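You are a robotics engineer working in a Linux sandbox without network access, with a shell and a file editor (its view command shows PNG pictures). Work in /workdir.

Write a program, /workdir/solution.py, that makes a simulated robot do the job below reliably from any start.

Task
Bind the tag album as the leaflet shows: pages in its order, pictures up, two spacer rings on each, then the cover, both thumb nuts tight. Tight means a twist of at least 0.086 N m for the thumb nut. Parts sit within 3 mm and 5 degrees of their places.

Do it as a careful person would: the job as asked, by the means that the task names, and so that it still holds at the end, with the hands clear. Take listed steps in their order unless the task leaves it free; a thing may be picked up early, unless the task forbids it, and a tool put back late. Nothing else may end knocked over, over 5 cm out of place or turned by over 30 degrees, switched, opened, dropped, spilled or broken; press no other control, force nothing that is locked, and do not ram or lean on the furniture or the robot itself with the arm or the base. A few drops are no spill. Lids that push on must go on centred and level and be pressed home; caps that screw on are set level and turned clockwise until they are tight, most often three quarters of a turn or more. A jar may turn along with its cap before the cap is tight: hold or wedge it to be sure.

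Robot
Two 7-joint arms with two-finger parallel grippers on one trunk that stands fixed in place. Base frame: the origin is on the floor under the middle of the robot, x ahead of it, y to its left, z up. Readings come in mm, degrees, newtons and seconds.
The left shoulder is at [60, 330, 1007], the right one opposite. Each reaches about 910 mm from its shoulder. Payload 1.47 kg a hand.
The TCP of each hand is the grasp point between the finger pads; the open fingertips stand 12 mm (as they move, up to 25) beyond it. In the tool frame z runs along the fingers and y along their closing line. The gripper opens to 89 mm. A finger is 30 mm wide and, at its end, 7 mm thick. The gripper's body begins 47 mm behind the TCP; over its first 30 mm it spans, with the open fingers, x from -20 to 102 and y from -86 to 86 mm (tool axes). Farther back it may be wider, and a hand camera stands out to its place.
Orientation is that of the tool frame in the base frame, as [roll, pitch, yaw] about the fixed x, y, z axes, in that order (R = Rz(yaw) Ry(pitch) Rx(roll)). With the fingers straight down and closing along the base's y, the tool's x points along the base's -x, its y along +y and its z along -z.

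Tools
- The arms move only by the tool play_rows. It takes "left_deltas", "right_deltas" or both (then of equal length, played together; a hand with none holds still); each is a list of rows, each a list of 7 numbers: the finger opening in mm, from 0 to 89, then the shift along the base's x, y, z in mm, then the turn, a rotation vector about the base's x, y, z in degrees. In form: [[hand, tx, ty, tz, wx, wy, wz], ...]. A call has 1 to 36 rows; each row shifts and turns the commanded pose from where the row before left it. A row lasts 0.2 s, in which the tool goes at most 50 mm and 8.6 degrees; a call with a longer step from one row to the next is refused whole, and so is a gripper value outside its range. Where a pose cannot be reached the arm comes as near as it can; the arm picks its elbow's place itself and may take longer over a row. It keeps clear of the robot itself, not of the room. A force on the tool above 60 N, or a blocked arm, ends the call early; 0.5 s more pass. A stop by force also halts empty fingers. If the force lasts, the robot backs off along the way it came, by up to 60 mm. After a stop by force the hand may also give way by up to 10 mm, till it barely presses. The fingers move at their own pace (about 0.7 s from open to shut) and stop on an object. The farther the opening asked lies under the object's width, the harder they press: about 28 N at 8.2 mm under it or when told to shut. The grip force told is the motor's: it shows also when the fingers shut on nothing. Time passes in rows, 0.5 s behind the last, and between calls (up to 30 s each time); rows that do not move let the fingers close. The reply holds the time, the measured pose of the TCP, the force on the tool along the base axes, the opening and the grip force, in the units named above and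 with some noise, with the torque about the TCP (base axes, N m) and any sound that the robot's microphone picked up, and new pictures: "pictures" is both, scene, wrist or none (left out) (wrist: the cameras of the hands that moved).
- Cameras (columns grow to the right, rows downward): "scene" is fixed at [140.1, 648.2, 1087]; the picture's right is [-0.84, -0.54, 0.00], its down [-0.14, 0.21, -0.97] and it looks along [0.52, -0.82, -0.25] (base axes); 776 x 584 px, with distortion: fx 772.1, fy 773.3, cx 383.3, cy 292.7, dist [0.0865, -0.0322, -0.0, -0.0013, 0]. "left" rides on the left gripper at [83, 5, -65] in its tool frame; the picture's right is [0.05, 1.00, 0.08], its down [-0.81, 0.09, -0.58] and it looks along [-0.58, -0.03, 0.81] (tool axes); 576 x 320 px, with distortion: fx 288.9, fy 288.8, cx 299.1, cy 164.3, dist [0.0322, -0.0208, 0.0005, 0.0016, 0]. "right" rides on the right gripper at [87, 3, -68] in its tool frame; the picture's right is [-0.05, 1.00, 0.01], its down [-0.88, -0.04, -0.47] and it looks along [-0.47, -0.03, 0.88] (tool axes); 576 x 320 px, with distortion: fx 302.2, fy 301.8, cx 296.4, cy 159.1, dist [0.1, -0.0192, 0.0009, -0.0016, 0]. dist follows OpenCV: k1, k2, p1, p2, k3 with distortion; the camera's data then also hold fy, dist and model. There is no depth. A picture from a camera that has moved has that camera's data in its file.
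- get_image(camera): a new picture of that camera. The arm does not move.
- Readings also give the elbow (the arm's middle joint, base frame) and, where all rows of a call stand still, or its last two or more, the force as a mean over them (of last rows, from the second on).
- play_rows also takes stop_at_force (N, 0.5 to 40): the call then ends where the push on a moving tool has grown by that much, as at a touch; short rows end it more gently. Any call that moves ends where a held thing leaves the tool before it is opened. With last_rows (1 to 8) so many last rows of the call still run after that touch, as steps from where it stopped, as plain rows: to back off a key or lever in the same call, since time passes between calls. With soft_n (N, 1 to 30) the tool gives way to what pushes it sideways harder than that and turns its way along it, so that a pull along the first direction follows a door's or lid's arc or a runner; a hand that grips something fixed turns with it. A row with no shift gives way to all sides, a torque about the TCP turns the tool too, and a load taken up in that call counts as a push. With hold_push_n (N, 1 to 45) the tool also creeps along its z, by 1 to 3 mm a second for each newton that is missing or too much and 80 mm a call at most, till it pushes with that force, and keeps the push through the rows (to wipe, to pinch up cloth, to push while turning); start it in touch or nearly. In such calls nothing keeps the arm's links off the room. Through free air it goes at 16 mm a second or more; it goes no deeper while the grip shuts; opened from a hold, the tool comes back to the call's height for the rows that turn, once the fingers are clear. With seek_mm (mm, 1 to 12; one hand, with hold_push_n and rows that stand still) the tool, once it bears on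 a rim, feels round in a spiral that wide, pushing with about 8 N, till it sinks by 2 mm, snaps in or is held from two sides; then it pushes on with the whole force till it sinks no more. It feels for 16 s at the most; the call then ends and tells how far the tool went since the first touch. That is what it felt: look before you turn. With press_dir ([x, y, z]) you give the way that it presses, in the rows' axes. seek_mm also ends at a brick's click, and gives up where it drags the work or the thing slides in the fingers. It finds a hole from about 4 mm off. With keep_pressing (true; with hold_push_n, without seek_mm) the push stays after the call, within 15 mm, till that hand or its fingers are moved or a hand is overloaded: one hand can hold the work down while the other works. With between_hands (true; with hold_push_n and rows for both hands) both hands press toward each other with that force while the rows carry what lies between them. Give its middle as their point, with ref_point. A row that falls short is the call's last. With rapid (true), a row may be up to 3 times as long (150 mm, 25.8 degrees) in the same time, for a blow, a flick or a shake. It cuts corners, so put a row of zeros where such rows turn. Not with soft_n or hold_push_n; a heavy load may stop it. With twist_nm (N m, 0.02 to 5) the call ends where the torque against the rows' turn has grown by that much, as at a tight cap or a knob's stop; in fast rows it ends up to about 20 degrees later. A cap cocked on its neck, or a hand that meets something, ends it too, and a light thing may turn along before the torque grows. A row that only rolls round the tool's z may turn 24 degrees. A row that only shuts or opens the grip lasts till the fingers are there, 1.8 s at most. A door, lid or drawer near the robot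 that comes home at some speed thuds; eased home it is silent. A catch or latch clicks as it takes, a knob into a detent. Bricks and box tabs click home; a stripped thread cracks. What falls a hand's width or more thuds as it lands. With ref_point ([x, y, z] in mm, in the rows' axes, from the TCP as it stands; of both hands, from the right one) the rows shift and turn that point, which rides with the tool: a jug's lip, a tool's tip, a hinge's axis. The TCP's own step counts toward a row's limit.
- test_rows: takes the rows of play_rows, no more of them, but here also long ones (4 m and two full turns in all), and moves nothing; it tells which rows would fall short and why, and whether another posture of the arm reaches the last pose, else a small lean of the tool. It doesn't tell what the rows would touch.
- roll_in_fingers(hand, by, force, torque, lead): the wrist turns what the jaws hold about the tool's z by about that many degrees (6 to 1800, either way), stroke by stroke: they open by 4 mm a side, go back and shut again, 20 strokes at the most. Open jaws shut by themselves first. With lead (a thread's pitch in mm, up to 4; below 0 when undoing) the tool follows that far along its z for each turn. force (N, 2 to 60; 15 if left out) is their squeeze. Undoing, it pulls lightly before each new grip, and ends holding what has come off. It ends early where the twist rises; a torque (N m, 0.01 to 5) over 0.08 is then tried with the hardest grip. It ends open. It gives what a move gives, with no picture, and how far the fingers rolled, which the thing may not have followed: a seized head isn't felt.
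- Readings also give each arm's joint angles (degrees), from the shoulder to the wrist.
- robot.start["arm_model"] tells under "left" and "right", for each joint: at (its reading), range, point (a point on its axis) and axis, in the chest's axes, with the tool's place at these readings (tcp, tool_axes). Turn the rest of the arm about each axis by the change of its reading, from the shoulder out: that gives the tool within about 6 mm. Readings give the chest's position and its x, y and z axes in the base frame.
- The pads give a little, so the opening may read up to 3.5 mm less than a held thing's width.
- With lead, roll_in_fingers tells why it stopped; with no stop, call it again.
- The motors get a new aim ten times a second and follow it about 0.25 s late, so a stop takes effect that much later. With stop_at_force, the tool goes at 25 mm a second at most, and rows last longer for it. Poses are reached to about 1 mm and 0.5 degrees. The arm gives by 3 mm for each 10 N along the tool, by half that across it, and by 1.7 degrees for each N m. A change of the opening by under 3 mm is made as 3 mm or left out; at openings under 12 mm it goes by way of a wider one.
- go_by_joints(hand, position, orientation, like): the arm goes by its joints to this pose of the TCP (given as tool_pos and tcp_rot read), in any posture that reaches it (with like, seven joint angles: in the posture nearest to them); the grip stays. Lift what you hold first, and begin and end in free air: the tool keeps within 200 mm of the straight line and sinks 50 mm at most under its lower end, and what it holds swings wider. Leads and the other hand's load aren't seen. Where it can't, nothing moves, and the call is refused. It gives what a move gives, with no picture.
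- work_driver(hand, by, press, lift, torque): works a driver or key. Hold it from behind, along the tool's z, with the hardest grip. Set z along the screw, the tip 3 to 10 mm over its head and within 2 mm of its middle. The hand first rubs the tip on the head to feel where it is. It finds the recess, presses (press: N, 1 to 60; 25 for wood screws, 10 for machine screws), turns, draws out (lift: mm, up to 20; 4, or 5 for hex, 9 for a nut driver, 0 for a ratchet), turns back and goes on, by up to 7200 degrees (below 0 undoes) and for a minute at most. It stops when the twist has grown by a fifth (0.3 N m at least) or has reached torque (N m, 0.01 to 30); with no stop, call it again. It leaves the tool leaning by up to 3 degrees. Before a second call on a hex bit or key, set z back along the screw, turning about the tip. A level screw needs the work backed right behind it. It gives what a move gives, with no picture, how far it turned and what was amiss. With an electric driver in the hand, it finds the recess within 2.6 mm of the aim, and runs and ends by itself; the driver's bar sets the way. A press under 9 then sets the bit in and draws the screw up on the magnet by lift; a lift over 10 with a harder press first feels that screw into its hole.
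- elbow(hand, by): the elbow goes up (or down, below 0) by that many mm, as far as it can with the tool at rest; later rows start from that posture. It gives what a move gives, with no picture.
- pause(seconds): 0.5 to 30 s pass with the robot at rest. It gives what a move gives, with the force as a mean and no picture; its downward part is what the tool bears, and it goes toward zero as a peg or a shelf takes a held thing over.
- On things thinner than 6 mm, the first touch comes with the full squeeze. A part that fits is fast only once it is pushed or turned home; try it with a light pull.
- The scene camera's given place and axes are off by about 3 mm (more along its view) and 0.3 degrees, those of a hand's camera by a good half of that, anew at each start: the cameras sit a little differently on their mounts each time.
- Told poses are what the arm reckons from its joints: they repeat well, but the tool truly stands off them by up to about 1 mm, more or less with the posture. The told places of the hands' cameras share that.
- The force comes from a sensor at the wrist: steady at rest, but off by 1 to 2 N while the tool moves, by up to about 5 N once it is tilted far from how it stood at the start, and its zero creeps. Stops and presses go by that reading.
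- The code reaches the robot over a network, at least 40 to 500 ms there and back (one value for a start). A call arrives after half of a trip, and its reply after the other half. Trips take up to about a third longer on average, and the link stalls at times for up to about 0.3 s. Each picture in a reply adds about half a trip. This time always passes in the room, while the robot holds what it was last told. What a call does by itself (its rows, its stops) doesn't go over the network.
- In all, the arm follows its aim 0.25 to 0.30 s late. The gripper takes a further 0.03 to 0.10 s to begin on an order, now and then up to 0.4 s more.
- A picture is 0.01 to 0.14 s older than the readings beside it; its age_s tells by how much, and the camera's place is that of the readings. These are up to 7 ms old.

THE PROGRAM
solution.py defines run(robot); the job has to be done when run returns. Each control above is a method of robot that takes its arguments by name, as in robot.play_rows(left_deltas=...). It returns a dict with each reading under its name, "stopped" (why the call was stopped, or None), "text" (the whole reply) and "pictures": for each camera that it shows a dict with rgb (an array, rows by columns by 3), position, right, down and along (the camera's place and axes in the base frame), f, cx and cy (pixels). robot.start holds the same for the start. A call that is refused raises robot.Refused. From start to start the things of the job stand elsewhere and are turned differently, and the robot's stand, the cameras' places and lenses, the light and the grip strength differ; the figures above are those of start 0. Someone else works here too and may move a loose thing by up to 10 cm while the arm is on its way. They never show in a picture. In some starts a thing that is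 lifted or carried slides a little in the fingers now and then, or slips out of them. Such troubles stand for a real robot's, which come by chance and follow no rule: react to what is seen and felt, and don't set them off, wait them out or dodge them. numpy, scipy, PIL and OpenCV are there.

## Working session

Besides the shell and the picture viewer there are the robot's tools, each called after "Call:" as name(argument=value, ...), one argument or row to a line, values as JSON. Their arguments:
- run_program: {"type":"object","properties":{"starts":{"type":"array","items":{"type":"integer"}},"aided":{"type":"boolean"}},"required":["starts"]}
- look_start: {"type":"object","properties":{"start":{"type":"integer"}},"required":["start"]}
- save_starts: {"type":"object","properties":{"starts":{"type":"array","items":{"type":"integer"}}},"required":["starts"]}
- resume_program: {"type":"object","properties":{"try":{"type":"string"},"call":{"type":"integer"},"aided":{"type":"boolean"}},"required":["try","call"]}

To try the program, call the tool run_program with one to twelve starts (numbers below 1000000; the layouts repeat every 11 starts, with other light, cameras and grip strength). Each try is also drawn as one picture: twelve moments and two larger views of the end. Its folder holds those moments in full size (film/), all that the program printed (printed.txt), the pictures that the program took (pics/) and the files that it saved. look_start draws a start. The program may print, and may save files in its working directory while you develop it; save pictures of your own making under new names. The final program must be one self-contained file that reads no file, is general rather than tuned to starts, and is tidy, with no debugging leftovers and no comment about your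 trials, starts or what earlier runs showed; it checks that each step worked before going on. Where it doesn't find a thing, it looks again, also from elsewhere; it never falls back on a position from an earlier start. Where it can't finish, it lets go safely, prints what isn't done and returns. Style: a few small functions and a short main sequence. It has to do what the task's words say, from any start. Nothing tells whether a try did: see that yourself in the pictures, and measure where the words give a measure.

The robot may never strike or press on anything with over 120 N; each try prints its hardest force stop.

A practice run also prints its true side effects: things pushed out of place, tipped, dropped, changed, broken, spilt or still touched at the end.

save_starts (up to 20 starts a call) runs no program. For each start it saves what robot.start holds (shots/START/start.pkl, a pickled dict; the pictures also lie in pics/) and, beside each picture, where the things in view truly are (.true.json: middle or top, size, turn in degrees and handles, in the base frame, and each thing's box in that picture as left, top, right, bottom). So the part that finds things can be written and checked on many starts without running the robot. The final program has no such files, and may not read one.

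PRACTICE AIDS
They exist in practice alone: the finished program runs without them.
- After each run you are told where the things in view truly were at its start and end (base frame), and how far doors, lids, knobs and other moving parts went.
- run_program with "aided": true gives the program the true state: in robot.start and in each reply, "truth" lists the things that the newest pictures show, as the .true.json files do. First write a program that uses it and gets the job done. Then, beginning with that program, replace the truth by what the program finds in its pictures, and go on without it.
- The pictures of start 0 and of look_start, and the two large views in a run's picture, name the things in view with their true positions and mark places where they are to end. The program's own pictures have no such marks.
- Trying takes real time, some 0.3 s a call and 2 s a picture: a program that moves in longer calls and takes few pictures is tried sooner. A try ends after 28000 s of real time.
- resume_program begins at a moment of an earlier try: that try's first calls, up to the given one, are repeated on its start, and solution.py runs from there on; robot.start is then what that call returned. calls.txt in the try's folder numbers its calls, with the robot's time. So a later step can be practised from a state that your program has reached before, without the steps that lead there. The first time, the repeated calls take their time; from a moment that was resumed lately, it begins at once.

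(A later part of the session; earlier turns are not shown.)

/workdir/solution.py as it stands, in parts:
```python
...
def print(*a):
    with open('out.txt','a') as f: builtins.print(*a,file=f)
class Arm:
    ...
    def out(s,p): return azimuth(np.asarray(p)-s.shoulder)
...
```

```bash
cd /workdir && df -h . | tail -1 && cat > src/a_core.py <<'E'
import itertools

import cv2
import numpy as np
from numpy.linalg import inv, norm
from scipy import ndimage
from scipy.optimize import least_squares
from scipy.spatial.transform import Rotation

UP = np.array([0.0, 0.0, 1.0])


class Trouble(Exception):
    """A step did not work out."""


# ---------------------------------------------------------------- geometry (mm, degrees, 4 x 4 poses)

def wrap(angle):
    return (angle + 180) % 360 - 180


def azimuth(v):
    return np.degrees(np.arctan2(v[1], v[0]))


def toward(angle):
    a = np.radians(angle)
    return np.stack([np.cos(a), np.sin(a), 0 * a], -1)


def pose(at=(0, 0, 0), turn=(0, 0, 0)):
    T = np.eye(4)
    T[:3, :3] = cv2.Rodrigues(np.radians(np.asarray(turn, float)))[0]
    T[:3, 3] = at
    return T


def turn_of(T):
    return Rotation.from_matrix(T[:3, :3]).as_rotvec(degrees=True)


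def carry(T, points):
    return np.asarray(points, float) @ T[:3, :3].T + T[:3, 3]


def raised(T, by):
    return pose(UP * by) @ T


def attitude(heading, pitch=0, roll=0):
    """Fingers down with the camera on the side of the heading; pitch lifts the camera."""
    return pose(turn=UP * heading) @ pose(turn=(roll, 0, 0)) @ pose(turn=(0, -pitch, 0)) @ np.diag([1.0, -1, -1, 1])


def lean_and_heading(T):
    axis = np.cross(-UP, T[:3, 2])
    lean = axis / max(norm(axis), 1e-9) * np.degrees(np.arctan2(norm(axis), -T[2, 2]))
    return lean, azimuth((pose(turn=-lean) @ T)[:3, 0])


def tip_length(opening):
    """How far the fingertips stand beyond the TCP."""
    return np.interp(opening, [0, 16, 30, 42, 54, 62, 70, 89], [24.8, 25.3, 25, 24.1, 22.5, 20.9, 18.7, 12.5])


# ---------------------------------------------------------------- cameras and arms

class View:
    """A picture from a hand's camera, with the means to look up points of the room in it."""

    def __init__(self, arm, picture):
        self.arm, self.picture, self.tool = arm, picture, arm.tool
        self.told = pose(picture["position"])
        self.told[:3, :3] = np.column_stack([picture[k] for k in ("right", "down", "along")])
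        self.image = cv2.GaussianBlur(np.float32(picture["rgb"]), (0, 0), 0.6)
        half, tip = arm.width / 2, tip_length(arm.width)
        finger = np.array([(x, y, z) for x in (-17, 18) for y, z in
                           ((half - 1, tip + 2), (half + 10, tip + 2), (half - 1, -25), (half + 24, -25))])
        for side in (1, -1):
            corners = self.pixels(carry(self.tool, finger * (1, side, 1)))
            cv2.fillConvexPoly(self.image, cv2.convexHull(np.int32(corners)), (np.nan,) * 3)

    @property
    def camera(self):
        return self.told @ self.arm.mount_error

    @property
    def eye(self):
        return self.camera[:3, 3]

    def pixels(self, points, camera=None):
        p = carry(inv(self.camera if camera is None else camera), points)
        x, y = np.moveaxis(np.clip(p[..., :2] / np.maximum(p[..., 2:], 1), -1.5, 1.5), -1, 0)
        lens, r = self.picture, x * x + y * y
        k1, k2, p1, p2, k3 = lens.get("dist", np.zeros(5))
        gain = np.polyval([k3, k2, k1, 1], np.minimum(r, 2.2))
        u = x * gain + 2 * p1 * x * y + p2 * (r + 2 * x * x)
        v = y * gain + 2 * p2 * x * y + p1 * (r + 2 * y * y)
        return np.stack([u * lens["f"] + lens["cx"], v * lens.get("fy", lens["f"]) + lens["cy"]], -1)

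    def sample(self, pixels):
        """Colours at a grid of pixels; NaN outside the picture and behind the fingers."""
        return cv2.remap(self.image, np.float32(pixels), None, cv2.INTER_LINEAR, borderValue=(np.nan,) * 3)

    def colours(self, points):
        points = np.asarray(points)
        return self.sample(self.pixels(points.reshape(-1, *points.shape[-2:]))).reshape(points.shape)


class Arm:
    def __init__(self, robot, name):
        self.robot, self.name, self.reply = robot, name, robot.start
        self.side = 1 if name == "left" else -1
        self.shoulder = np.add(robot.start["chest position"], robot.start["arm_model"][name]["point"][0])
        self.mount_error = np.eye(4)
        self.aim, self.grip = self.tool, self.width

    def read(self, what):
        return np.array(self.reply[f"{self.name}_{what}"], float)

    @property
    def tool(self):
        turn = Rotation.from_euler("xyz", self.read("tcp_rot"), degrees=True)
        return pose(self.read("tool_pos"), turn.as_rotvec(degrees=True))

    @property
    def width(self):
        return float(self.read("width"))

    def outward(self, point):
        return azimuth(point - self.shoulder)

    def distance(self, point):
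        return norm((point - self.shoulder)[:2])

    def slack(self, T):
        """How much farther the arm could stretch at this pose of the tool."""
        x, y, z = (self.shoulder - T[:3, 3]) @ T[:3, :3]
        return 647.5 - np.hypot(z + 246.8, np.hypot(x, y) - 76)

    def wrist_turn(self, T):
        """The heading counted from the middle of the last joint's range."""
        return wrap(lean_and_heading(T)[1] - self.outward(T[:3, 3]))

    def rows_to(self, goal, step):
        """Rows from the commanded pose to the goal that turn the way round which the wrist can go."""
        ends = [np.r_[T[:3, 3], lean_and_heading(T)[0], self.outward(T[:3, 3]) + self.wrist_turn(T)]
                for T in (self.aim, goal)]
        way = ends[1] - ends[0]
        count = int(max(norm(way[:3]) / step, (norm(way[3:6]) + abs(way[6])) / min(step, 8))) + 1
        rows = []
        for c in np.linspace(*ends, count + 1)[1:]:
            T = pose(c[:3], c[3:6]) @ attitude(c[6])
            rows.append(np.r_[self.grip, (T - self.aim)[:3, 3], turn_of(T @ inv(self.aim))].tolist())
            self.aim = T
        return rows

    def move(self, *goals, grip=None, step=35, rest=0, **options):
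        """Goes through the goals; returns whether a stop ended the move."""
        self.grip = self.grip if grip is None else float(np.clip(grip, 0, 89))
        rows = [row for goal in goals for row in self.rows_to(goal, step)]
        rows += [[self.grip, 0, 0, 0, 0, 0, 0]] * max(rest, not rows)
        pictures = options.pop("pictures", "none")
        while rows:
            part, rows = rows[:36], rows[36:]
            self.reply = self.robot.play_rows(**{f"{self.name}_deltas": part}, **options,
                                              pictures="none" if rows else pictures)
            if self.reply["stopped"]:
                self.aim = self.tool
                return True
            if "out of reach" in self.reply["text"]:
                self.aim = self.tool
                raise Trouble(f"the {self.name} arm falls short")
        return False

    def unwind(self, goal):
        """Goes to the goal by the joints, into the posture with the elbow up."""
        like = [-self.side * self.outward(goal[:3, 3]), 15, 0, 105, 0, 60, self.side * self.wrist_turn(goal)]
        self.reply = self.robot.go_by_joints(
            hand=self.name, position=goal[:3, 3].tolist(), like=[float(a) for a in like],
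            orientation=Rotation.from_matrix(goal[:3, :3]).as_euler("xyz", degrees=True).tolist())
        self.aim = goal

    def look(self, *goals, **options):
        if self.move(*goals, rest=2, pictures="wrist", **options):
            raise Trouble(f"the {self.name} hand met something")
        return View(self, self.reply["pictures"][self.name])

    def sighting(self, point, distance, turned):
        """The pose of the tool, turned as given, that has the point in clear view of the camera."""
        eye = carry(self.mount @ self.mount_error, (0, 0, 0))
        return pose(point) @ turned @ pose(-eye - distance * np.array([-0.375, 0, 0.927]))
E
python3 - <<'E'
s=open('/workdir/src/a_core.py').read()
s=s.replace("""        self.aim, self.grip = self.tool, self.width
""","""        self.aim, self.grip = self.tool, self.width
        self.mount = inv(self.tool) @ View(self, robot.start["pictures"][name]).told
""")
open('/workdir/src/a_core.py','w').write(s)
E
cat > src/z_dev.py <<'E'


# ================================================================ DEV HARNESS
import pickle, builtins, time, traceback, sys
np.set_printoptions(precision=2,suppress=True,linewidth=220)
LOG=[];VIEWS=[];NPIC={'left':0,'right':0}
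def dbg(*a):
    with open('out.txt','a') as f: builtins.print(*a,file=f)
def _stack():
    f=sys._getframe(2);n=[]
    while f and f.f_code.co_name!='run':
        if f.f_code.co_name[0] not in '<_' and f.f_code.co_name not in('move','call'): n.append(f.f_code.co_name)
        f=f.f_back
    return '/'.join(n[::-1][-4:])
class Spy:
    def __init__(s,r): s.r=r;s.start=r.start;s.Refused=r.Refused
    def __getattr__(s,n):
        def call(**k):
            r=getattr(s.r,n)(**k)
            h=k.get('hand') or ('left' if 'left_deltas' in k else 'right')
            for c,p in r.get('pictures',{}).items():
                if c in NPIC: NPIC[c]+=1;p['index']=NPIC[c]
            LOG.append(1)
            if h+'_tool_pos' in r:
                ex=[f'{a}: {v}' for a,v in r.items() if not a.startswith(('left_','right_','chest','pictures','stopped')) and 'allow' not in a and a not in('t','text','truth')]
                dbg(' ',len(LOG),h[0],_stack(),'t',r['t'],'p',r[h+'_tool_pos'],'F',r[h+'_wrist_force'],r[h+'_wrist_torque'][2],'w',r[h+'_width'],r[h+'_grip_force'],'J',[round(j) for j in r[h+'_joint angles']],('STOP '+r['stopped'][11:70]) if r['stopped'] else '',*['!!'+e for e in ex])
            if r.get('truth'): s.truth=r['truth']
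            return r
        return call
_vi=View.__init__
def _view_init(s,arm,picture):
    _vi(s,arm,picture);s.id=len(VIEWS)
    VIEWS.append(dict(arm=arm,tool=arm.tool,width=arm.width,call=len(LOG),tag=_stack(),truth=arm.reply.get('truth'),picture={k:v for k,v in picture.items() if k!='rgb'}))
View.__init__=_view_init
_run=run
def run(robot):
    t=time.time()
    try: _run(Spy(robot))
    except Exception: dbg(traceback.format_exc());builtins.print('CRASH',traceback.format_exc()[-300:])
    dbg('real',time.time()-t,'cpu',time.process_time())
    pickle.dump([dict(v,arm=v['arm'].name,mount_error=v['arm'].mount_error) for v in VIEWS],open('views.pkl','wb'))
E
cat > src/exp5.py <<'E'
def survey(a):
    for x,y in ((580,460),(790,460),(790,260),(790,60),(580,60),(580,260)):
        c=np.array([x,y*a.side,760.])
        a.look(a.sighting(c,300,attitude(0,20 if x<700 else 25)),grip=89)
def cal(a,rings):
    c=np.mean(sorted(rings,key=a.distance)[:4],0)
    for rel,pitch,d in ((0,10,220),(-80,18,160),(-140,0,160),(0,0,140),(140,0,160),(80,18,160),(0,12,160)):
        T=a.sighting(c,d,attitude(a.outward(c)+rel,pitch))
        if a.slack(T)>5: a.look(T)
def jig(a,c):
    for dy in (40,-40):
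        a.look(pose((0,dy,0))@a.sighting(c,200,attitude(a.outward(c),22)))
def run(robot):
    arms=[Arm(robot,n) for n in ('left','right')]
    rings=np.array([t['centre'] for t in robot.start['truth'] if t['name']=='spacer ring'])
    for a in arms: a.unwind(pose((520,480*a.side,1000))@attitude(0,10))
    for a in arms:
        survey(a);cal(a,rings)
        jig(a,np.array([720,rings[:,1].mean()-10,765]))
        a.move(pose((520,480*a.side,1000))@attitude(0,10))
E
cat src/a_core.py src/exp5.py src/z_dev.py > solution.py
```

```text
/dev/vda        252G  1.6G   80G   2% /
```

Call:
run_program(
  starts=[0,1,2,3,4,5,6,7,8,9,10],
  aided=true,
)

```text
start 0: the program ran to its end; ended at 96 s after 34 calls; force stops 0; side effects: none; picture: runs/010_start0/film.png
truly, at the start (base frame, mm): blue page middle [751.0, 69.0, 758.0], turned 53.0 degrees; spacer ring middle [580.0, -154.0, 761.0], turned 109.0 degrees; spacer ring middle [582.0, -116.0, 761.0], turned -96.0 degrees; orange page middle [632.0, -461.0, 758.0], turned 87.0 degrees; spacer ring middle [583.0, -76.0, 761.0], turned 71.0 degrees; spacer ring middle [585.0, -37.0, 761.0], turned -75.0 degrees; purple page middle [726.0, -460.0, 758.0], turned -86.0 degrees; spacer ring middle [535.0, -192.0, 761.0], turned 76.0 degrees; spacer ring middle [537.0, -154.0, 761.0], turned 96.0 degrees; yellow page middle [677.0, 128.0, 758.0], turned 39.0 degrees; spacer ring middle [538.0, -114.0, 761.0], turned -86.0 degrees; spacer ring middle [540.0, -74.0, 761.0], turned 106.0 degrees; red page middle [616.0, 174.0, 758.0], turned 41.0 degrees; spacer ring middle [541.0, -35.0, 761.0], turned -104.0 degrees; spacer ring middle [542.0, 3.0, 761.0], turned 94.0 degrees; front cover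 middle [808.0, -458.0, 757.0], turned -90.0 degrees
truly, at the end (base frame, mm): blue page middle [751.0, 69.0, 758.0], turned 53.0 degrees; spacer ring middle [580.0, -154.0, 761.0], turned 109.0 degrees; spacer ring middle [582.0, -116.0, 761.0], turned -96.0 degrees; orange page middle [632.0, -461.0, 758.0], turned 87.0 degrees; spacer ring middle [583.0, -76.0, 761.0], turned 71.0 degrees; spacer ring middle [585.0, -37.0, 761.0], turned -75.0 degrees; purple page middle [726.0, -460.0, 758.0], turned -86.0 degrees; spacer ring middle [535.0, -192.0, 761.0], turned 76.0 degrees; spacer ring middle [537.0, -154.0, 761.0], turned 96.0 degrees; yellow page middle [677.0, 128.0, 758.0], turned 39.0 degrees; spacer ring middle [538.0, -114.0, 761.0], turned -86.0 degrees; spacer ring middle [540.0, -74.0, 761.0], turned 106.0 degrees; red page middle [616.0, 174.0, 758.0], turned 41.0 degrees; spacer ring middle [541.0, -35.0, 761.0], turned -104.0 degrees; spacer ring middle [542.0, 3.0, 761.0], turned 94.0 degrees; front cover middle [808.0, -458.0, 757.0], turned -90.0 degrees

start 1: the program ran to its end; ended at 105 s after 34 calls; force stops 0; side effects: none; picture: runs/010_start1/film.png
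truly, at the start (base frame, mm): blue page middle [576.0, 296.0, 753.0], turned 97.0 degrees; spacer ring middle [636.0, -55.0, 756.0], turned 117.0 degrees; spacer ring middle [629.0, -16.0, 756.0], turned -49.0 degrees; orange page middle [576.0, -280.0, 753.0], turned -84.0 degrees; spacer ring middle [621.0, 23.0, 756.0], turned -89.0 degrees; spacer ring middle [614.0, 61.0, 756.0], turned -88.0 degrees; purple page middle [674.0, 313.0, 753.0], turned 90.0 degrees; spacer ring middle [601.0, -104.0, 756.0], turned 119.0 degrees; spacer ring middle [594.0, -63.0, 756.0], turned 92.0 degrees; yellow page middle [755.0, 315.0, 753.0], turned 88.0 degrees; spacer ring middle [585.0, -25.0, 756.0], turned 125.0 degrees; spacer ring middle [577.0, 13.0, 756.0], turned 111.0 degrees; red page middle [668.0, -309.0, 753.0], turned -76.0 degrees; spacer ring middle [570.0, 53.0, 756.0], turned 92.0 degrees; spacer ring middle [563.0, 91.0, 756.0], turned -74.0 degrees; front cover middle [757.0, -290.0, 752.0], turned -84.0 degrees
truly, at the end (base frame, mm): blue page middle [576.0, 296.0, 753.0], turned 97.0 degrees; spacer ring middle [636.0, -55.0, 756.0], turned 117.0 degrees; spacer ring middle [629.0, -16.0, 756.0], turned -49.0 degrees; orange page middle [576.0, -280.0, 753.0], turned -84.0 degrees; spacer ring middle [621.0, 23.0, 756.0], turned -89.0 degrees; spacer ring middle [614.0, 61.0, 756.0], turned -88.0 degrees; purple page middle [674.0, 313.0, 753.0], turned 90.0 degrees; spacer ring middle [601.0, -104.0, 756.0], turned 119.0 degrees; spacer ring middle [594.0, -63.0, 756.0], turned 92.0 degrees; yellow page middle [755.0, 315.0, 753.0], turned 88.0 degrees; spacer ring middle [585.0, -25.0, 756.0], turned 125.0 degrees; spacer ring middle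 [577.0, 13.0, 756.0], turned 111.0 degrees; red page middle [668.0, -309.0, 753.0], turned -76.0 degrees; spacer ring middle [570.0, 53.0, 756.0], turned 92.0 degrees; spacer ring middle [563.0, 91.0, 756.0], turned -74.0 degrees; front cover middle [757.0, -290.0, 752.0], turned -84.0 degrees

start 2: the program ran to its end; ended at 104 s after 34 calls; force stops 0; side effects: none; picture: runs/010_start2/film.png
truly, at the start (base frame, mm): blue page middle [687.0, 324.0, 749.0], turned -71.0 degrees; spacer ring middle [620.0, 33.0, 753.0], turned 89.0 degrees; spacer ring middle [628.0, 72.0, 753.0], turned 83.0 degrees; orange page middle [655.0, -257.0, 749.0], turned -93.0 degrees; spacer ring middle [636.0, 112.0, 753.0], turned -86.0 degrees; spacer ring middle [645.0, 151.0, 753.0], turned 60.0 degrees; purple page middle [775.0, 360.0, 749.0], turned 108.0 degrees; spacer ring middle [565.0, 3.0, 753.0], turned 92.0 degrees; spacer ring middle [573.0, 43.0, 753.0], turned -82.0 degrees; yellow page middle [866.0, 392.0, 749.0], turned 128.0 degrees; spacer ring middle [582.0, 82.0, 753.0], turned -101.0 degrees; spacer ring middle [590.0, 122.0, 753.0], turned 60.0 degrees; red page middle [553.0, -246.0, 749.0], turned 72.0 degrees; spacer ring middle [599.0, 161.0, 753.0], turned 84.0 degrees; spacer ring middle [607.0, 201.0, 753.0], turned 63.0 degrees; front cover middle [752.0, -251.0, 748.0], turned -83.0 degrees
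truly, at the end (base frame, mm): blue page middle [687.0, 324.0, 749.0], turned -71.0 degrees; spacer ring middle [620.0, 33.0, 753.0], turned 89.0 degrees; spacer ring middle [628.0, 72.0, 753.0], turned 83.0 degrees; spacer ring middle [636.0, 112.0, 753.0], turned -86.0 degrees; spacer ring middle [645.0, 151.0, 753.0], turned 60.0 degrees; purple page middle [775.0, 360.0, 749.0], turned 108.0 degrees; spacer ring middle [565.0, 3.0, 753.0], turned 92.0 degrees; spacer ring middle [573.0, 43.0, 753.0], turned -82.0 degrees; yellow page middle [866.0, 392.0, 749.0], turned 128.0 degrees; spacer ring middle [582.0, 82.0, 753.0], turned -101.0 degrees; spacer ring middle [590.0, 122.0, 753.0], turned 60.0 degrees; red page middle [553.0, -246.0, 749.0], turned 72.0 degrees; spacer ring middle [599.0, 161.0, 753.0], turned 84.0 degrees; spacer ring middle [607.0, 201.0, 753.0], turned 63.0 degrees; front cover middle [752.0, -251.0, 748.0], turned -83.0 degrees; thumb nut middle [734.0, -181.0, 757.0], turned -87.0 degrees

start 3: the program ran to its end; ended at 100 s after 34 calls; force stops 0; side effects: none; picture: runs/010_start3/film.png
truly, at the start (base frame, mm): blue page middle [601.0, 383.0, 760.0], turned 113.0 degrees; spacer ring middle [614.0, 54.0, 764.0], turned 71.0 degrees; spacer ring middle [620.0, 93.0, 764.0], turned -107.0 degrees; orange page middle [677.0, 420.0, 760.0], turned -61.0 degrees; spacer ring middle [625.0, 133.0, 764.0], turned -117.0 degrees; spacer ring middle [633.0, 173.0, 764.0], turned 82.0 degrees; purple page middle [706.0, -220.0, 760.0], turned 103.0 degrees; spacer ring middle [568.0, 20.0, 764.0], turned -110.0 degrees; spacer ring middle [572.0, 61.0, 764.0], turned -113.0 degrees; yellow page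 middle [795.0, -200.0, 760.0], turned -92.0 degrees; spacer ring middle [578.0, 100.0, 764.0], turned 90.0 degrees; spacer ring middle [584.0, 139.0, 764.0], turned 83.0 degrees; red page middle [751.0, 445.0, 760.0], turned -65.0 degrees; spacer ring middle [593.0, 180.0, 764.0], turned -80.0 degrees; spacer ring middle [599.0, 220.0, 764.0], turned -108.0 degrees; front cover middle [885.0, -201.0, 759.0], turned -92.0 degrees
truly, at the end (base frame, mm): blue page middle [601.0, 383.0, 760.0], turned 113.0 degrees; spacer ring middle [614.0, 54.0, 764.0], turned 71.0 degrees; spacer ring middle [620.0, 93.0, 764.0], turned -107.0 degrees; orange page middle [677.0, 420.0, 760.0], turned -61.0 degrees; spacer ring middle [625.0, 133.0, 764.0], turned -117.0 degrees; spacer ring middle [633.0, 173.0, 764.0], turned 82.0 degrees; purple page middle [706.0, -220.0, 760.0], turned 103.0 degrees; spacer ring middle [568.0, 20.0, 764.0], turned -110.0 degrees; spacer ring middle [572.0, 61.0, 764.0], turned -113.0 degrees; yellow page middle [795.0, -200.0, 760.0], turned -92.0 degrees; spacer ring middle [578.0, 100.0, 764.0], turned 90.0 degrees; spacer ring middle [584.0, 139.0, 764.0], turned 83.0 degrees; red page middle [751.0, 445.0, 760.0], turned -65.0 degrees; spacer ring middle [593.0, 180.0, 764.0], turned -80.0 degrees; spacer ring middle [599.0, 220.0, 764.0], turned -108.0 degrees; front cover middle [885.0, -201.0, 759.0], turned -92.0 degrees

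start 4: the program ran to its end; ended at 115 s after 34 calls; force stops 0; side effects: none; picture: runs/010_start4/film.png
truly, at the start (base frame, mm): blue page middle [761.0, 217.0, 745.0], turned -83.0 degrees; spacer ring middle [609.0, -104.0, 749.0], turned -108.0 degrees; spacer ring middle [618.0, -67.0, 749.0], turned 96.0 degrees; orange page middle [605.0, -278.0, 745.0], turned 92.0 degrees; spacer ring middle [626.0, -28.0, 749.0], turned -108.0 degrees; spacer ring middle [634.0, 7.0, 749.0], turned 90.0 degrees; purple page middle [690.0, -305.0, 745.0], turned 93.0 degrees; spacer ring middle [558.0, -132.0, 749.0], turned 89.0 degrees; spacer ring middle [567.0, -94.0, 749.0], turned -111.0 degrees; yellow page middle [665.0, 236.0, 745.0], turned 100.0 degrees; spacer ring middle [576.0, -57.0, 749.0], turned -90.0 degrees; spacer ring middle [584.0, -19.0, 749.0], turned -84.0 degrees; red page middle [580.0, 261.0, 745.0], turned 87.0 degrees; spacer ring middle [594.0, 18.0, 749.0], turned -97.0 degrees; spacer ring middle [602.0, 56.0, 749.0], turned 67.0 degrees; front cover middle [786.0, -364.0, 744.0], turned -125.0 degrees
truly, at the end (base frame, mm): blue page middle [761.0, 217.0, 745.0], turned -83.0 degrees; spacer ring middle [609.0, -104.0, 749.0], turned -108.0 degrees; spacer ring middle [618.0, -67.0, 749.0], turned 96.0 degrees; orange page middle [605.0, -278.0, 745.0], turned 92.0 degrees; spacer ring middle [626.0, -28.0, 749.0], turned -108.0 degrees; spacer ring middle [634.0, 7.0, 749.0], turned 90.0 degrees; purple page middle [690.0, -305.0, 745.0], turned 93.0 degrees; spacer ring middle [558.0, -132.0, 749.0], turned 89.0 degrees; spacer ring middle [567.0, -94.0, 749.0], turned -111.0 degrees;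 yellow page middle [665.0, 236.0, 745.0], turned 100.0 degrees; spacer ring middle [576.0, -57.0, 749.0], turned -90.0 degrees; spacer ring middle [584.0, -19.0, 749.0], turned -84.0 degrees; red page middle [580.0, 261.0, 745.0], turned 87.0 degrees; spacer ring middle [594.0, 18.0, 749.0], turned -97.0 degrees; spacer ring middle [602.0, 56.0, 749.0], turned 67.0 degrees; front cover middle [786.0, -364.0, 744.0], turned -125.0 degrees

start 5: the program ran to its end; ended at 105 s after 34 calls; force stops 0; side effects: none; picture: runs/010_start5/film.png
truly, at the start (base frame, mm): blue page middle [562.0, -367.0, 758.0], turned 70.0 degrees; spacer ring middle [617.0, -138.0, 762.0], turned 84.0 degrees; spacer ring middle [619.0, -96.0, 762.0], turned -100.0 degrees; orange page middle [817.0, 201.0, 758.0], turned 82.0 degrees; spacer ring middle [619.0, -51.0, 762.0], turned 103.0 degrees; spacer ring middle [620.0, -10.0, 762.0], turned 73.0 degrees; purple page middle [753.0, -387.0, 758.0], turned 70.0 degrees; spacer ring middle [575.0, -180.0, 762.0], turned -84.0 degrees; spacer ring middle [575.0, -137.0, 762.0], turned 94.0 degrees; yellow page middle [716.0, 188.0, 758.0], turned 99.0 degrees; spacer ring middle [577.0, -93.0, 762.0], turned -102.0 degrees; spacer ring middle [579.0, -51.0, 762.0], turned 99.0 degrees; red page middle [621.0, 184.0, 758.0], turned 97.0 degrees; spacer ring middle [581.0, -9.0, 762.0], turned -82.0 degrees; spacer ring middle [581.0, 35.0, 762.0], turned -100.0 degrees; front cover middle [658.0, -397.0, 757.0], turned -106.0 degrees
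truly, at the end (base frame, mm): blue page middle [562.0, -367.0, 758.0], turned 70.0 degrees; spacer ring middle [617.0, -138.0, 762.0], turned 84.0 degrees; spacer ring middle [619.0, -96.0, 762.0], turned -100.0 degrees; orange page middle [817.0, 201.0, 758.0], turned 82.0 degrees; spacer ring middle [619.0, -51.0, 762.0], turned 103.0 degrees; spacer ring middle [620.0, -10.0, 762.0], turned 73.0 degrees; purple page middle [753.0, -387.0, 758.0], turned 70.0 degrees; spacer ring middle [575.0, -180.0, 762.0], turned -84.0 degrees; spacer ring middle [575.0, -137.0, 762.0], turned 94.0 degrees; yellow page middle [716.0, 188.0, 758.0], turned 99.0 degrees; spacer ring middle [577.0, -93.0, 762.0], turned -102.0 degrees; spacer ring middle [579.0, -51.0, 762.0], turned 99.0 degrees; red page middle [621.0, 184.0, 758.0], turned 97.0 degrees; spacer ring middle [581.0, -9.0, 762.0], turned -82.0 degrees; spacer ring middle [581.0, 35.0, 762.0], turned -100.0 degrees; front cover middle [658.0, -397.0, 757.0], turned -106.0 degrees

start 6: the program ran to its end; ended at 97 s after 34 calls; force stops 0; side effects: none; picture: runs/010_start6/film.png
truly, at the start (base frame, mm): blue page middle [687.0, 297.0, 760.0], turned 42.0 degrees; spacer ring middle [614.0, -126.0, 762.0], turned 67.0 degrees; spacer ring middle [623.0, -87.0, 762.0], turned -95.0 degrees; orange page middle [680.0, -339.0, 760.0], turned 99.0 degrees; spacer ring middle [632.0, -47.0, 762.0], turned -99.0 degrees; spacer ring middle [641.0, -6.0, 762.0], turned 76.0 degrees; purple page middle [614.0, 337.0, 760.0], turned -128.0 degrees; spacer ring middle [563.0, -158.0, 762.0], turned -97.0 degrees; spacer ring middle [573.0, -117.0, 762.0], turned 93.0 degrees;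 yellow page middle [767.0, 252.0, 760.0], turned -122.0 degrees; spacer ring middle [582.0, -78.0, 762.0], turned 68.0 degrees; spacer ring middle [591.0, -37.0, 762.0], turned -120.0 degrees; red page middle [593.0, -311.0, 760.0], turned -92.0 degrees; spacer ring middle [600.0, 3.0, 762.0], turned 59.0 degrees; spacer ring middle [608.0, 43.0, 762.0], turned 82.0 degrees; front cover middle [756.0, -391.0, 759.0], turned -105.0 degrees
truly, at the end (base frame, mm): blue page middle [687.0, 297.0, 760.0], turned 42.0 degrees; spacer ring middle [614.0, -126.0, 762.0], turned 67.0 degrees; spacer ring middle [623.0, -87.0, 762.0], turned -95.0 degrees; orange page middle [680.0, -339.0, 760.0], turned 99.0 degrees; spacer ring middle [632.0, -47.0, 762.0], turned -99.0 degrees; spacer ring middle [641.0, -6.0, 762.0], turned 76.0 degrees; purple page middle [614.0, 337.0, 760.0], turned -128.0 degrees; spacer ring middle [563.0, -158.0, 762.0], turned -97.0 degrees; spacer ring middle [573.0, -117.0, 762.0], turned 93.0 degrees; yellow page middle [767.0, 252.0, 760.0], turned -122.0 degrees; spacer ring middle [582.0, -78.0, 762.0], turned 68.0 degrees; spacer ring middle [591.0, -37.0, 762.0], turned -120.0 degrees; red page middle [593.0, -311.0, 760.0], turned -92.0 degrees; spacer ring middle [600.0, 3.0, 762.0], turned 59.0 degrees; spacer ring middle [608.0, 43.0, 762.0], turned 82.0 degrees; front cover middle [756.0, -391.0, 759.0], turned -105.0 degrees

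start 7: the program ran to its end; ended at 99 s after 34 calls; force stops 0; side effects: none; picture: runs/010_start7/film.png
truly, at the start (base frame, mm): blue page middle [657.0, -167.0, 757.0], turned 81.0 degrees; spacer ring middle [587.0, 50.0, 760.0], turned 80.0 degrees; spacer ring middle [593.0, 88.0, 760.0], turned 88.0 degrees; orange page middle [747.0, 366.0, 757.0], turned 77.0 degrees; spacer ring middle [598.0, 127.0, 760.0], turned 75.0 degrees; spacer ring middle [601.0, 165.0, 760.0], turned 87.0 degrees; purple page middle [656.0, 369.0, 757.0], turned 84.0 degrees; spacer ring middle [541.0, 17.0, 760.0], turned 79.0 degrees; spacer ring middle [545.0, 55.0, 760.0], turned -84.0 degrees; yellow page middle [573.0, 369.0, 757.0], turned 78.0 degrees; spacer ring middle [550.0, 93.0, 760.0], turned -81.0 degrees; spacer ring middle [556.0, 133.0, 760.0], turned 78.0 degrees; red page middle [574.0, -160.0, 757.0], turned 79.0 degrees; spacer ring middle [561.0, 171.0, 760.0], turned -99.0 degrees; spacer ring middle [566.0, 210.0, 760.0], turned 80.0 degrees; front cover middle [736.0, -173.0, 756.0], turned -110.0 degrees
truly, at the end (base frame, mm): blue page middle [657.0, -167.0, 757.0], turned 81.0 degrees; spacer ring middle [587.0, 50.0, 760.0], turned 80.0 degrees; spacer ring middle [593.0, 88.0, 760.0], turned 88.0 degrees; orange page middle [747.0, 366.0, 757.0], turned 77.0 degrees; spacer ring middle [598.0, 127.0, 760.0], turned 75.0 degrees; spacer ring middle [601.0, 165.0, 760.0], turned 87.0 degrees; purple page middle [656.0, 369.0, 757.0], turned 84.0 degrees; spacer ring middle [541.0, 17.0, 760.0], turned 79.0 degrees; spacer ring middle [545.0, 55.0, 760.0], turned -84.0 degrees; yellow page middle [573.0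, 369.0, 757.0], turned 78.0 degrees; spacer ring middle [550.0, 93.0, 760.0], turned -81.0 degrees; spacer ring middle [556.0, 133.0, 760.0], turned 78.0 degrees; red page middle [574.0, -160.0, 757.0], turned 79.0 degrees; spacer ring middle [561.0, 171.0, 760.0], turned -99.0 degrees; spacer ring middle [566.0, 210.0, 760.0], turned 80.0 degrees; front cover middle [736.0, -173.0, 756.0], turned -110.0 degrees

start 8: the program ran to its end; ended at 107 s after 34 calls; force stops 0; side effects: none; picture: runs/010_start8/film.png
truly, at the start (base frame, mm): blue page middle [672.0, -186.0, 761.0], turned -76.0 degrees; spacer ring middle [598.0, -13.0, 766.0], turned 98.0 degrees; spacer ring middle [594.0, 22.0, 766.0], turned -93.0 degrees; orange page middle [673.0, 367.0, 761.0], turned 88.0 degrees; spacer ring middle [589.0, 60.0, 766.0], turned 113.0 degrees; spacer ring middle [584.0, 97.0, 766.0], turned 117.0 degrees; purple page middle [548.0, 388.0, 761.0], turned 102.0 degrees; spacer ring middle [558.0, -57.0, 766.0], turned 90.0 degrees; spacer ring middle [554.0, -19.0, 766.0], turned 108.0 degrees; yellow page middle [583.0, -224.0, 761.0], turned 109.0 degrees; spacer ring middle [548.0, 16.0, 766.0], turned 76.0 degrees; spacer ring middle [544.0, 55.0, 766.0], turned -71.0 degrees; red page middle [761.0, 375.0, 761.0], turned -96.0 degrees; spacer ring middle [539.0, 92.0, 766.0], turned -69.0 degrees; spacer ring middle [534.0, 129.0, 766.0], turned 91.0 degrees; front cover middle [792.0, -162.0, 760.0], turned 91.0 degrees
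truly, at the end (base frame, mm): blue page middle [672.0, -186.0, 761.0], turned -76.0 degrees; spacer ring middle [598.0, -13.0, 766.0], turned 98.0 degrees; spacer ring middle [594.0, 22.0, 766.0], turned -93.0 degrees; orange page middle [673.0, 367.0, 761.0], turned 88.0 degrees; spacer ring middle [589.0, 60.0, 766.0], turned 113.0 degrees; spacer ring middle [584.0, 97.0, 766.0], turned 117.0 degrees; purple page middle [548.0, 388.0, 761.0], turned 102.0 degrees; spacer ring middle [558.0, -57.0, 766.0], turned 90.0 degrees; spacer ring middle [554.0, -19.0, 766.0], turned 108.0 degrees; yellow page middle [583.0, -224.0, 761.0], turned 109.0 degrees; spacer ring middle [548.0, 16.0, 766.0], turned 76.0 degrees; spacer ring middle [544.0, 55.0, 766.0], turned -71.0 degrees; red page middle [761.0, 375.0, 761.0], turned -96.0 degrees; spacer ring middle [539.0, 92.0, 766.0], turned -69.0 degrees; spacer ring middle [534.0, 129.0, 766.0], turned 91.0 degrees; front cover middle [792.0, -162.0, 760.0], turned 91.0 degrees

start 9: the program ran to its end; ended at 110 s after 34 calls; force stops 0; side effects: none; picture: runs/010_start9/film.png
truly, at the start (base frame, mm): blue page middle [652.0, -453.0, 762.0], turned -124.0 degrees; spacer ring middle [617.0, -238.0, 766.0], turned 96.0 degrees; spacer ring middle [611.0, -198.0, 766.0], turned 108.0 degrees; orange page middle [672.0, 105.0, 762.0], turned 91.0 degrees; spacer ring middle [605.0, -159.0, 766.0], turned 112.0 degrees; spacer ring middle [598.0, -119.0, 766.0], turned -76.0 degrees; purple page middle [844.0, 114.0, 762.0], turned -74.0 degrees; spacer ring middle [580.0, -284.0, 766.0], turned 100.0 degrees; spacer ring middle [574.0, -245.0, 766.0], turned 90.0 degrees; yellow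 page middle [570.0, -430.0, 762.0], turned 52.0 degrees; spacer ring middle [567.0, -205.0, 766.0], turned -89.0 degrees; spacer ring middle [561.0, -166.0, 766.0], turned -58.0 degrees; red page middle [758.0, 112.0, 762.0], turned -77.0 degrees; spacer ring middle [555.0, -127.0, 766.0], turned 86.0 degrees; spacer ring middle [548.0, -88.0, 766.0], turned -83.0 degrees; front cover middle [725.0, -497.0, 761.0], turned -114.0 degrees
truly, at the end (base frame, mm): blue page middle [652.0, -453.0, 762.0], turned -124.0 degrees; spacer ring middle [617.0, -238.0, 766.0], turned 96.0 degrees; spacer ring middle [611.0, -198.0, 766.0], turned 108.0 degrees; orange page middle [672.0, 105.0, 762.0], turned 91.0 degrees; spacer ring middle [605.0, -159.0, 766.0], turned 112.0 degrees; spacer ring middle [598.0, -119.0, 766.0], turned -76.0 degrees; purple page middle [844.0, 114.0, 762.0], turned -74.0 degrees; spacer ring middle [580.0, -284.0, 766.0], turned 100.0 degrees; spacer ring middle [574.0, -245.0, 766.0], turned 90.0 degrees; yellow page middle [570.0, -430.0, 762.0], turned 52.0 degrees; spacer ring middle [567.0, -205.0, 766.0], turned -89.0 degrees; spacer ring middle [561.0, -166.0, 766.0], turned -58.0 degrees; red page middle [758.0, 112.0, 762.0], turned -77.0 degrees; spacer ring middle [555.0, -127.0, 766.0], turned 86.0 degrees; spacer ring middle [548.0, -88.0, 766.0], turned -83.0 degrees; front cover middle [725.0, -497.0, 761.0], turned -114.0 degrees

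start 10: the program ran to its end; ended at 97 s after 34 calls; force stops 0; side effects: none; picture: runs/010_start10/film.png
truly, at the start (base frame, mm): blue page middle [589.0, 358.0, 750.0], turned 121.0 degrees; spacer ring middle [654.0, -15.0, 754.0], turned -92.0 degrees; spacer ring middle [647.0, 27.0, 754.0], turned 120.0 degrees; orange page middle [748.0, -181.0, 750.0], turned 108.0 degrees; spacer ring middle [639.0, 69.0, 754.0], turned -57.0 degrees; spacer ring middle [632.0, 112.0, 754.0], turned 88.0 degrees; purple page middle [753.0, 419.0, 750.0], turned 103.0 degrees; spacer ring middle [616.0, -65.0, 754.0], turned -84.0 degrees; spacer ring middle [609.0, -23.0, 754.0], turned 80.0 degrees; yellow page middle [653.0, -195.0, 750.0], turned 102.0 degrees; spacer ring middle [602.0, 20.0, 754.0], turned -73.0 degrees; spacer ring middle [595.0, 62.0, 754.0], turned 91.0 degrees; red page middle [667.0, 386.0, 750.0], turned 110.0 degrees; spacer ring middle [587.0, 105.0, 754.0], turned -68.0 degrees; spacer ring middle [580.0, 147.0, 754.0], turned 97.0 degrees; front cover middle [836.0, -137.0, 749.0], turned -64.0 degrees
truly, at the end (base frame, mm): blue page middle [589.0, 358.0, 750.0], turned 121.0 degrees; spacer ring middle [654.0, -15.0, 754.0], turned -92.0 degrees; spacer ring middle [647.0, 27.0, 754.0], turned 120.0 degrees; orange page middle [748.0, -181.0, 750.0], turned 108.0 degrees; spacer ring middle [639.0, 69.0, 754.0], turned -57.0 degrees; spacer ring middle [632.0, 112.0, 754.0], turned 88.0 degrees; purple page middle [753.0, 419.0, 750.0], turned 103.0 degrees; spacer ring middle [616.0, -65.0, 754.0], turned -84.0 degrees; spacer ring middle [609.0, -23.0, 754.0], turned 80.0 degrees; yellow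 page middle [653.0, -195.0, 750.0], turned 102.0 degrees; spacer ring middle [602.0, 20.0, 754.0], turned -73.0 degrees; spacer ring middle [595.0, 62.0, 754.0], turned 91.0 degrees; red page middle [667.0, 386.0, 750.0], turned 110.0 degrees; spacer ring middle [587.0, 105.0, 754.0], turned -68.0 degrees; spacer ring middle [580.0, 147.0, 754.0], turned 97.0 degrees; front cover middle [836.0, -137.0, 749.0], turned -64.0 degrees
```

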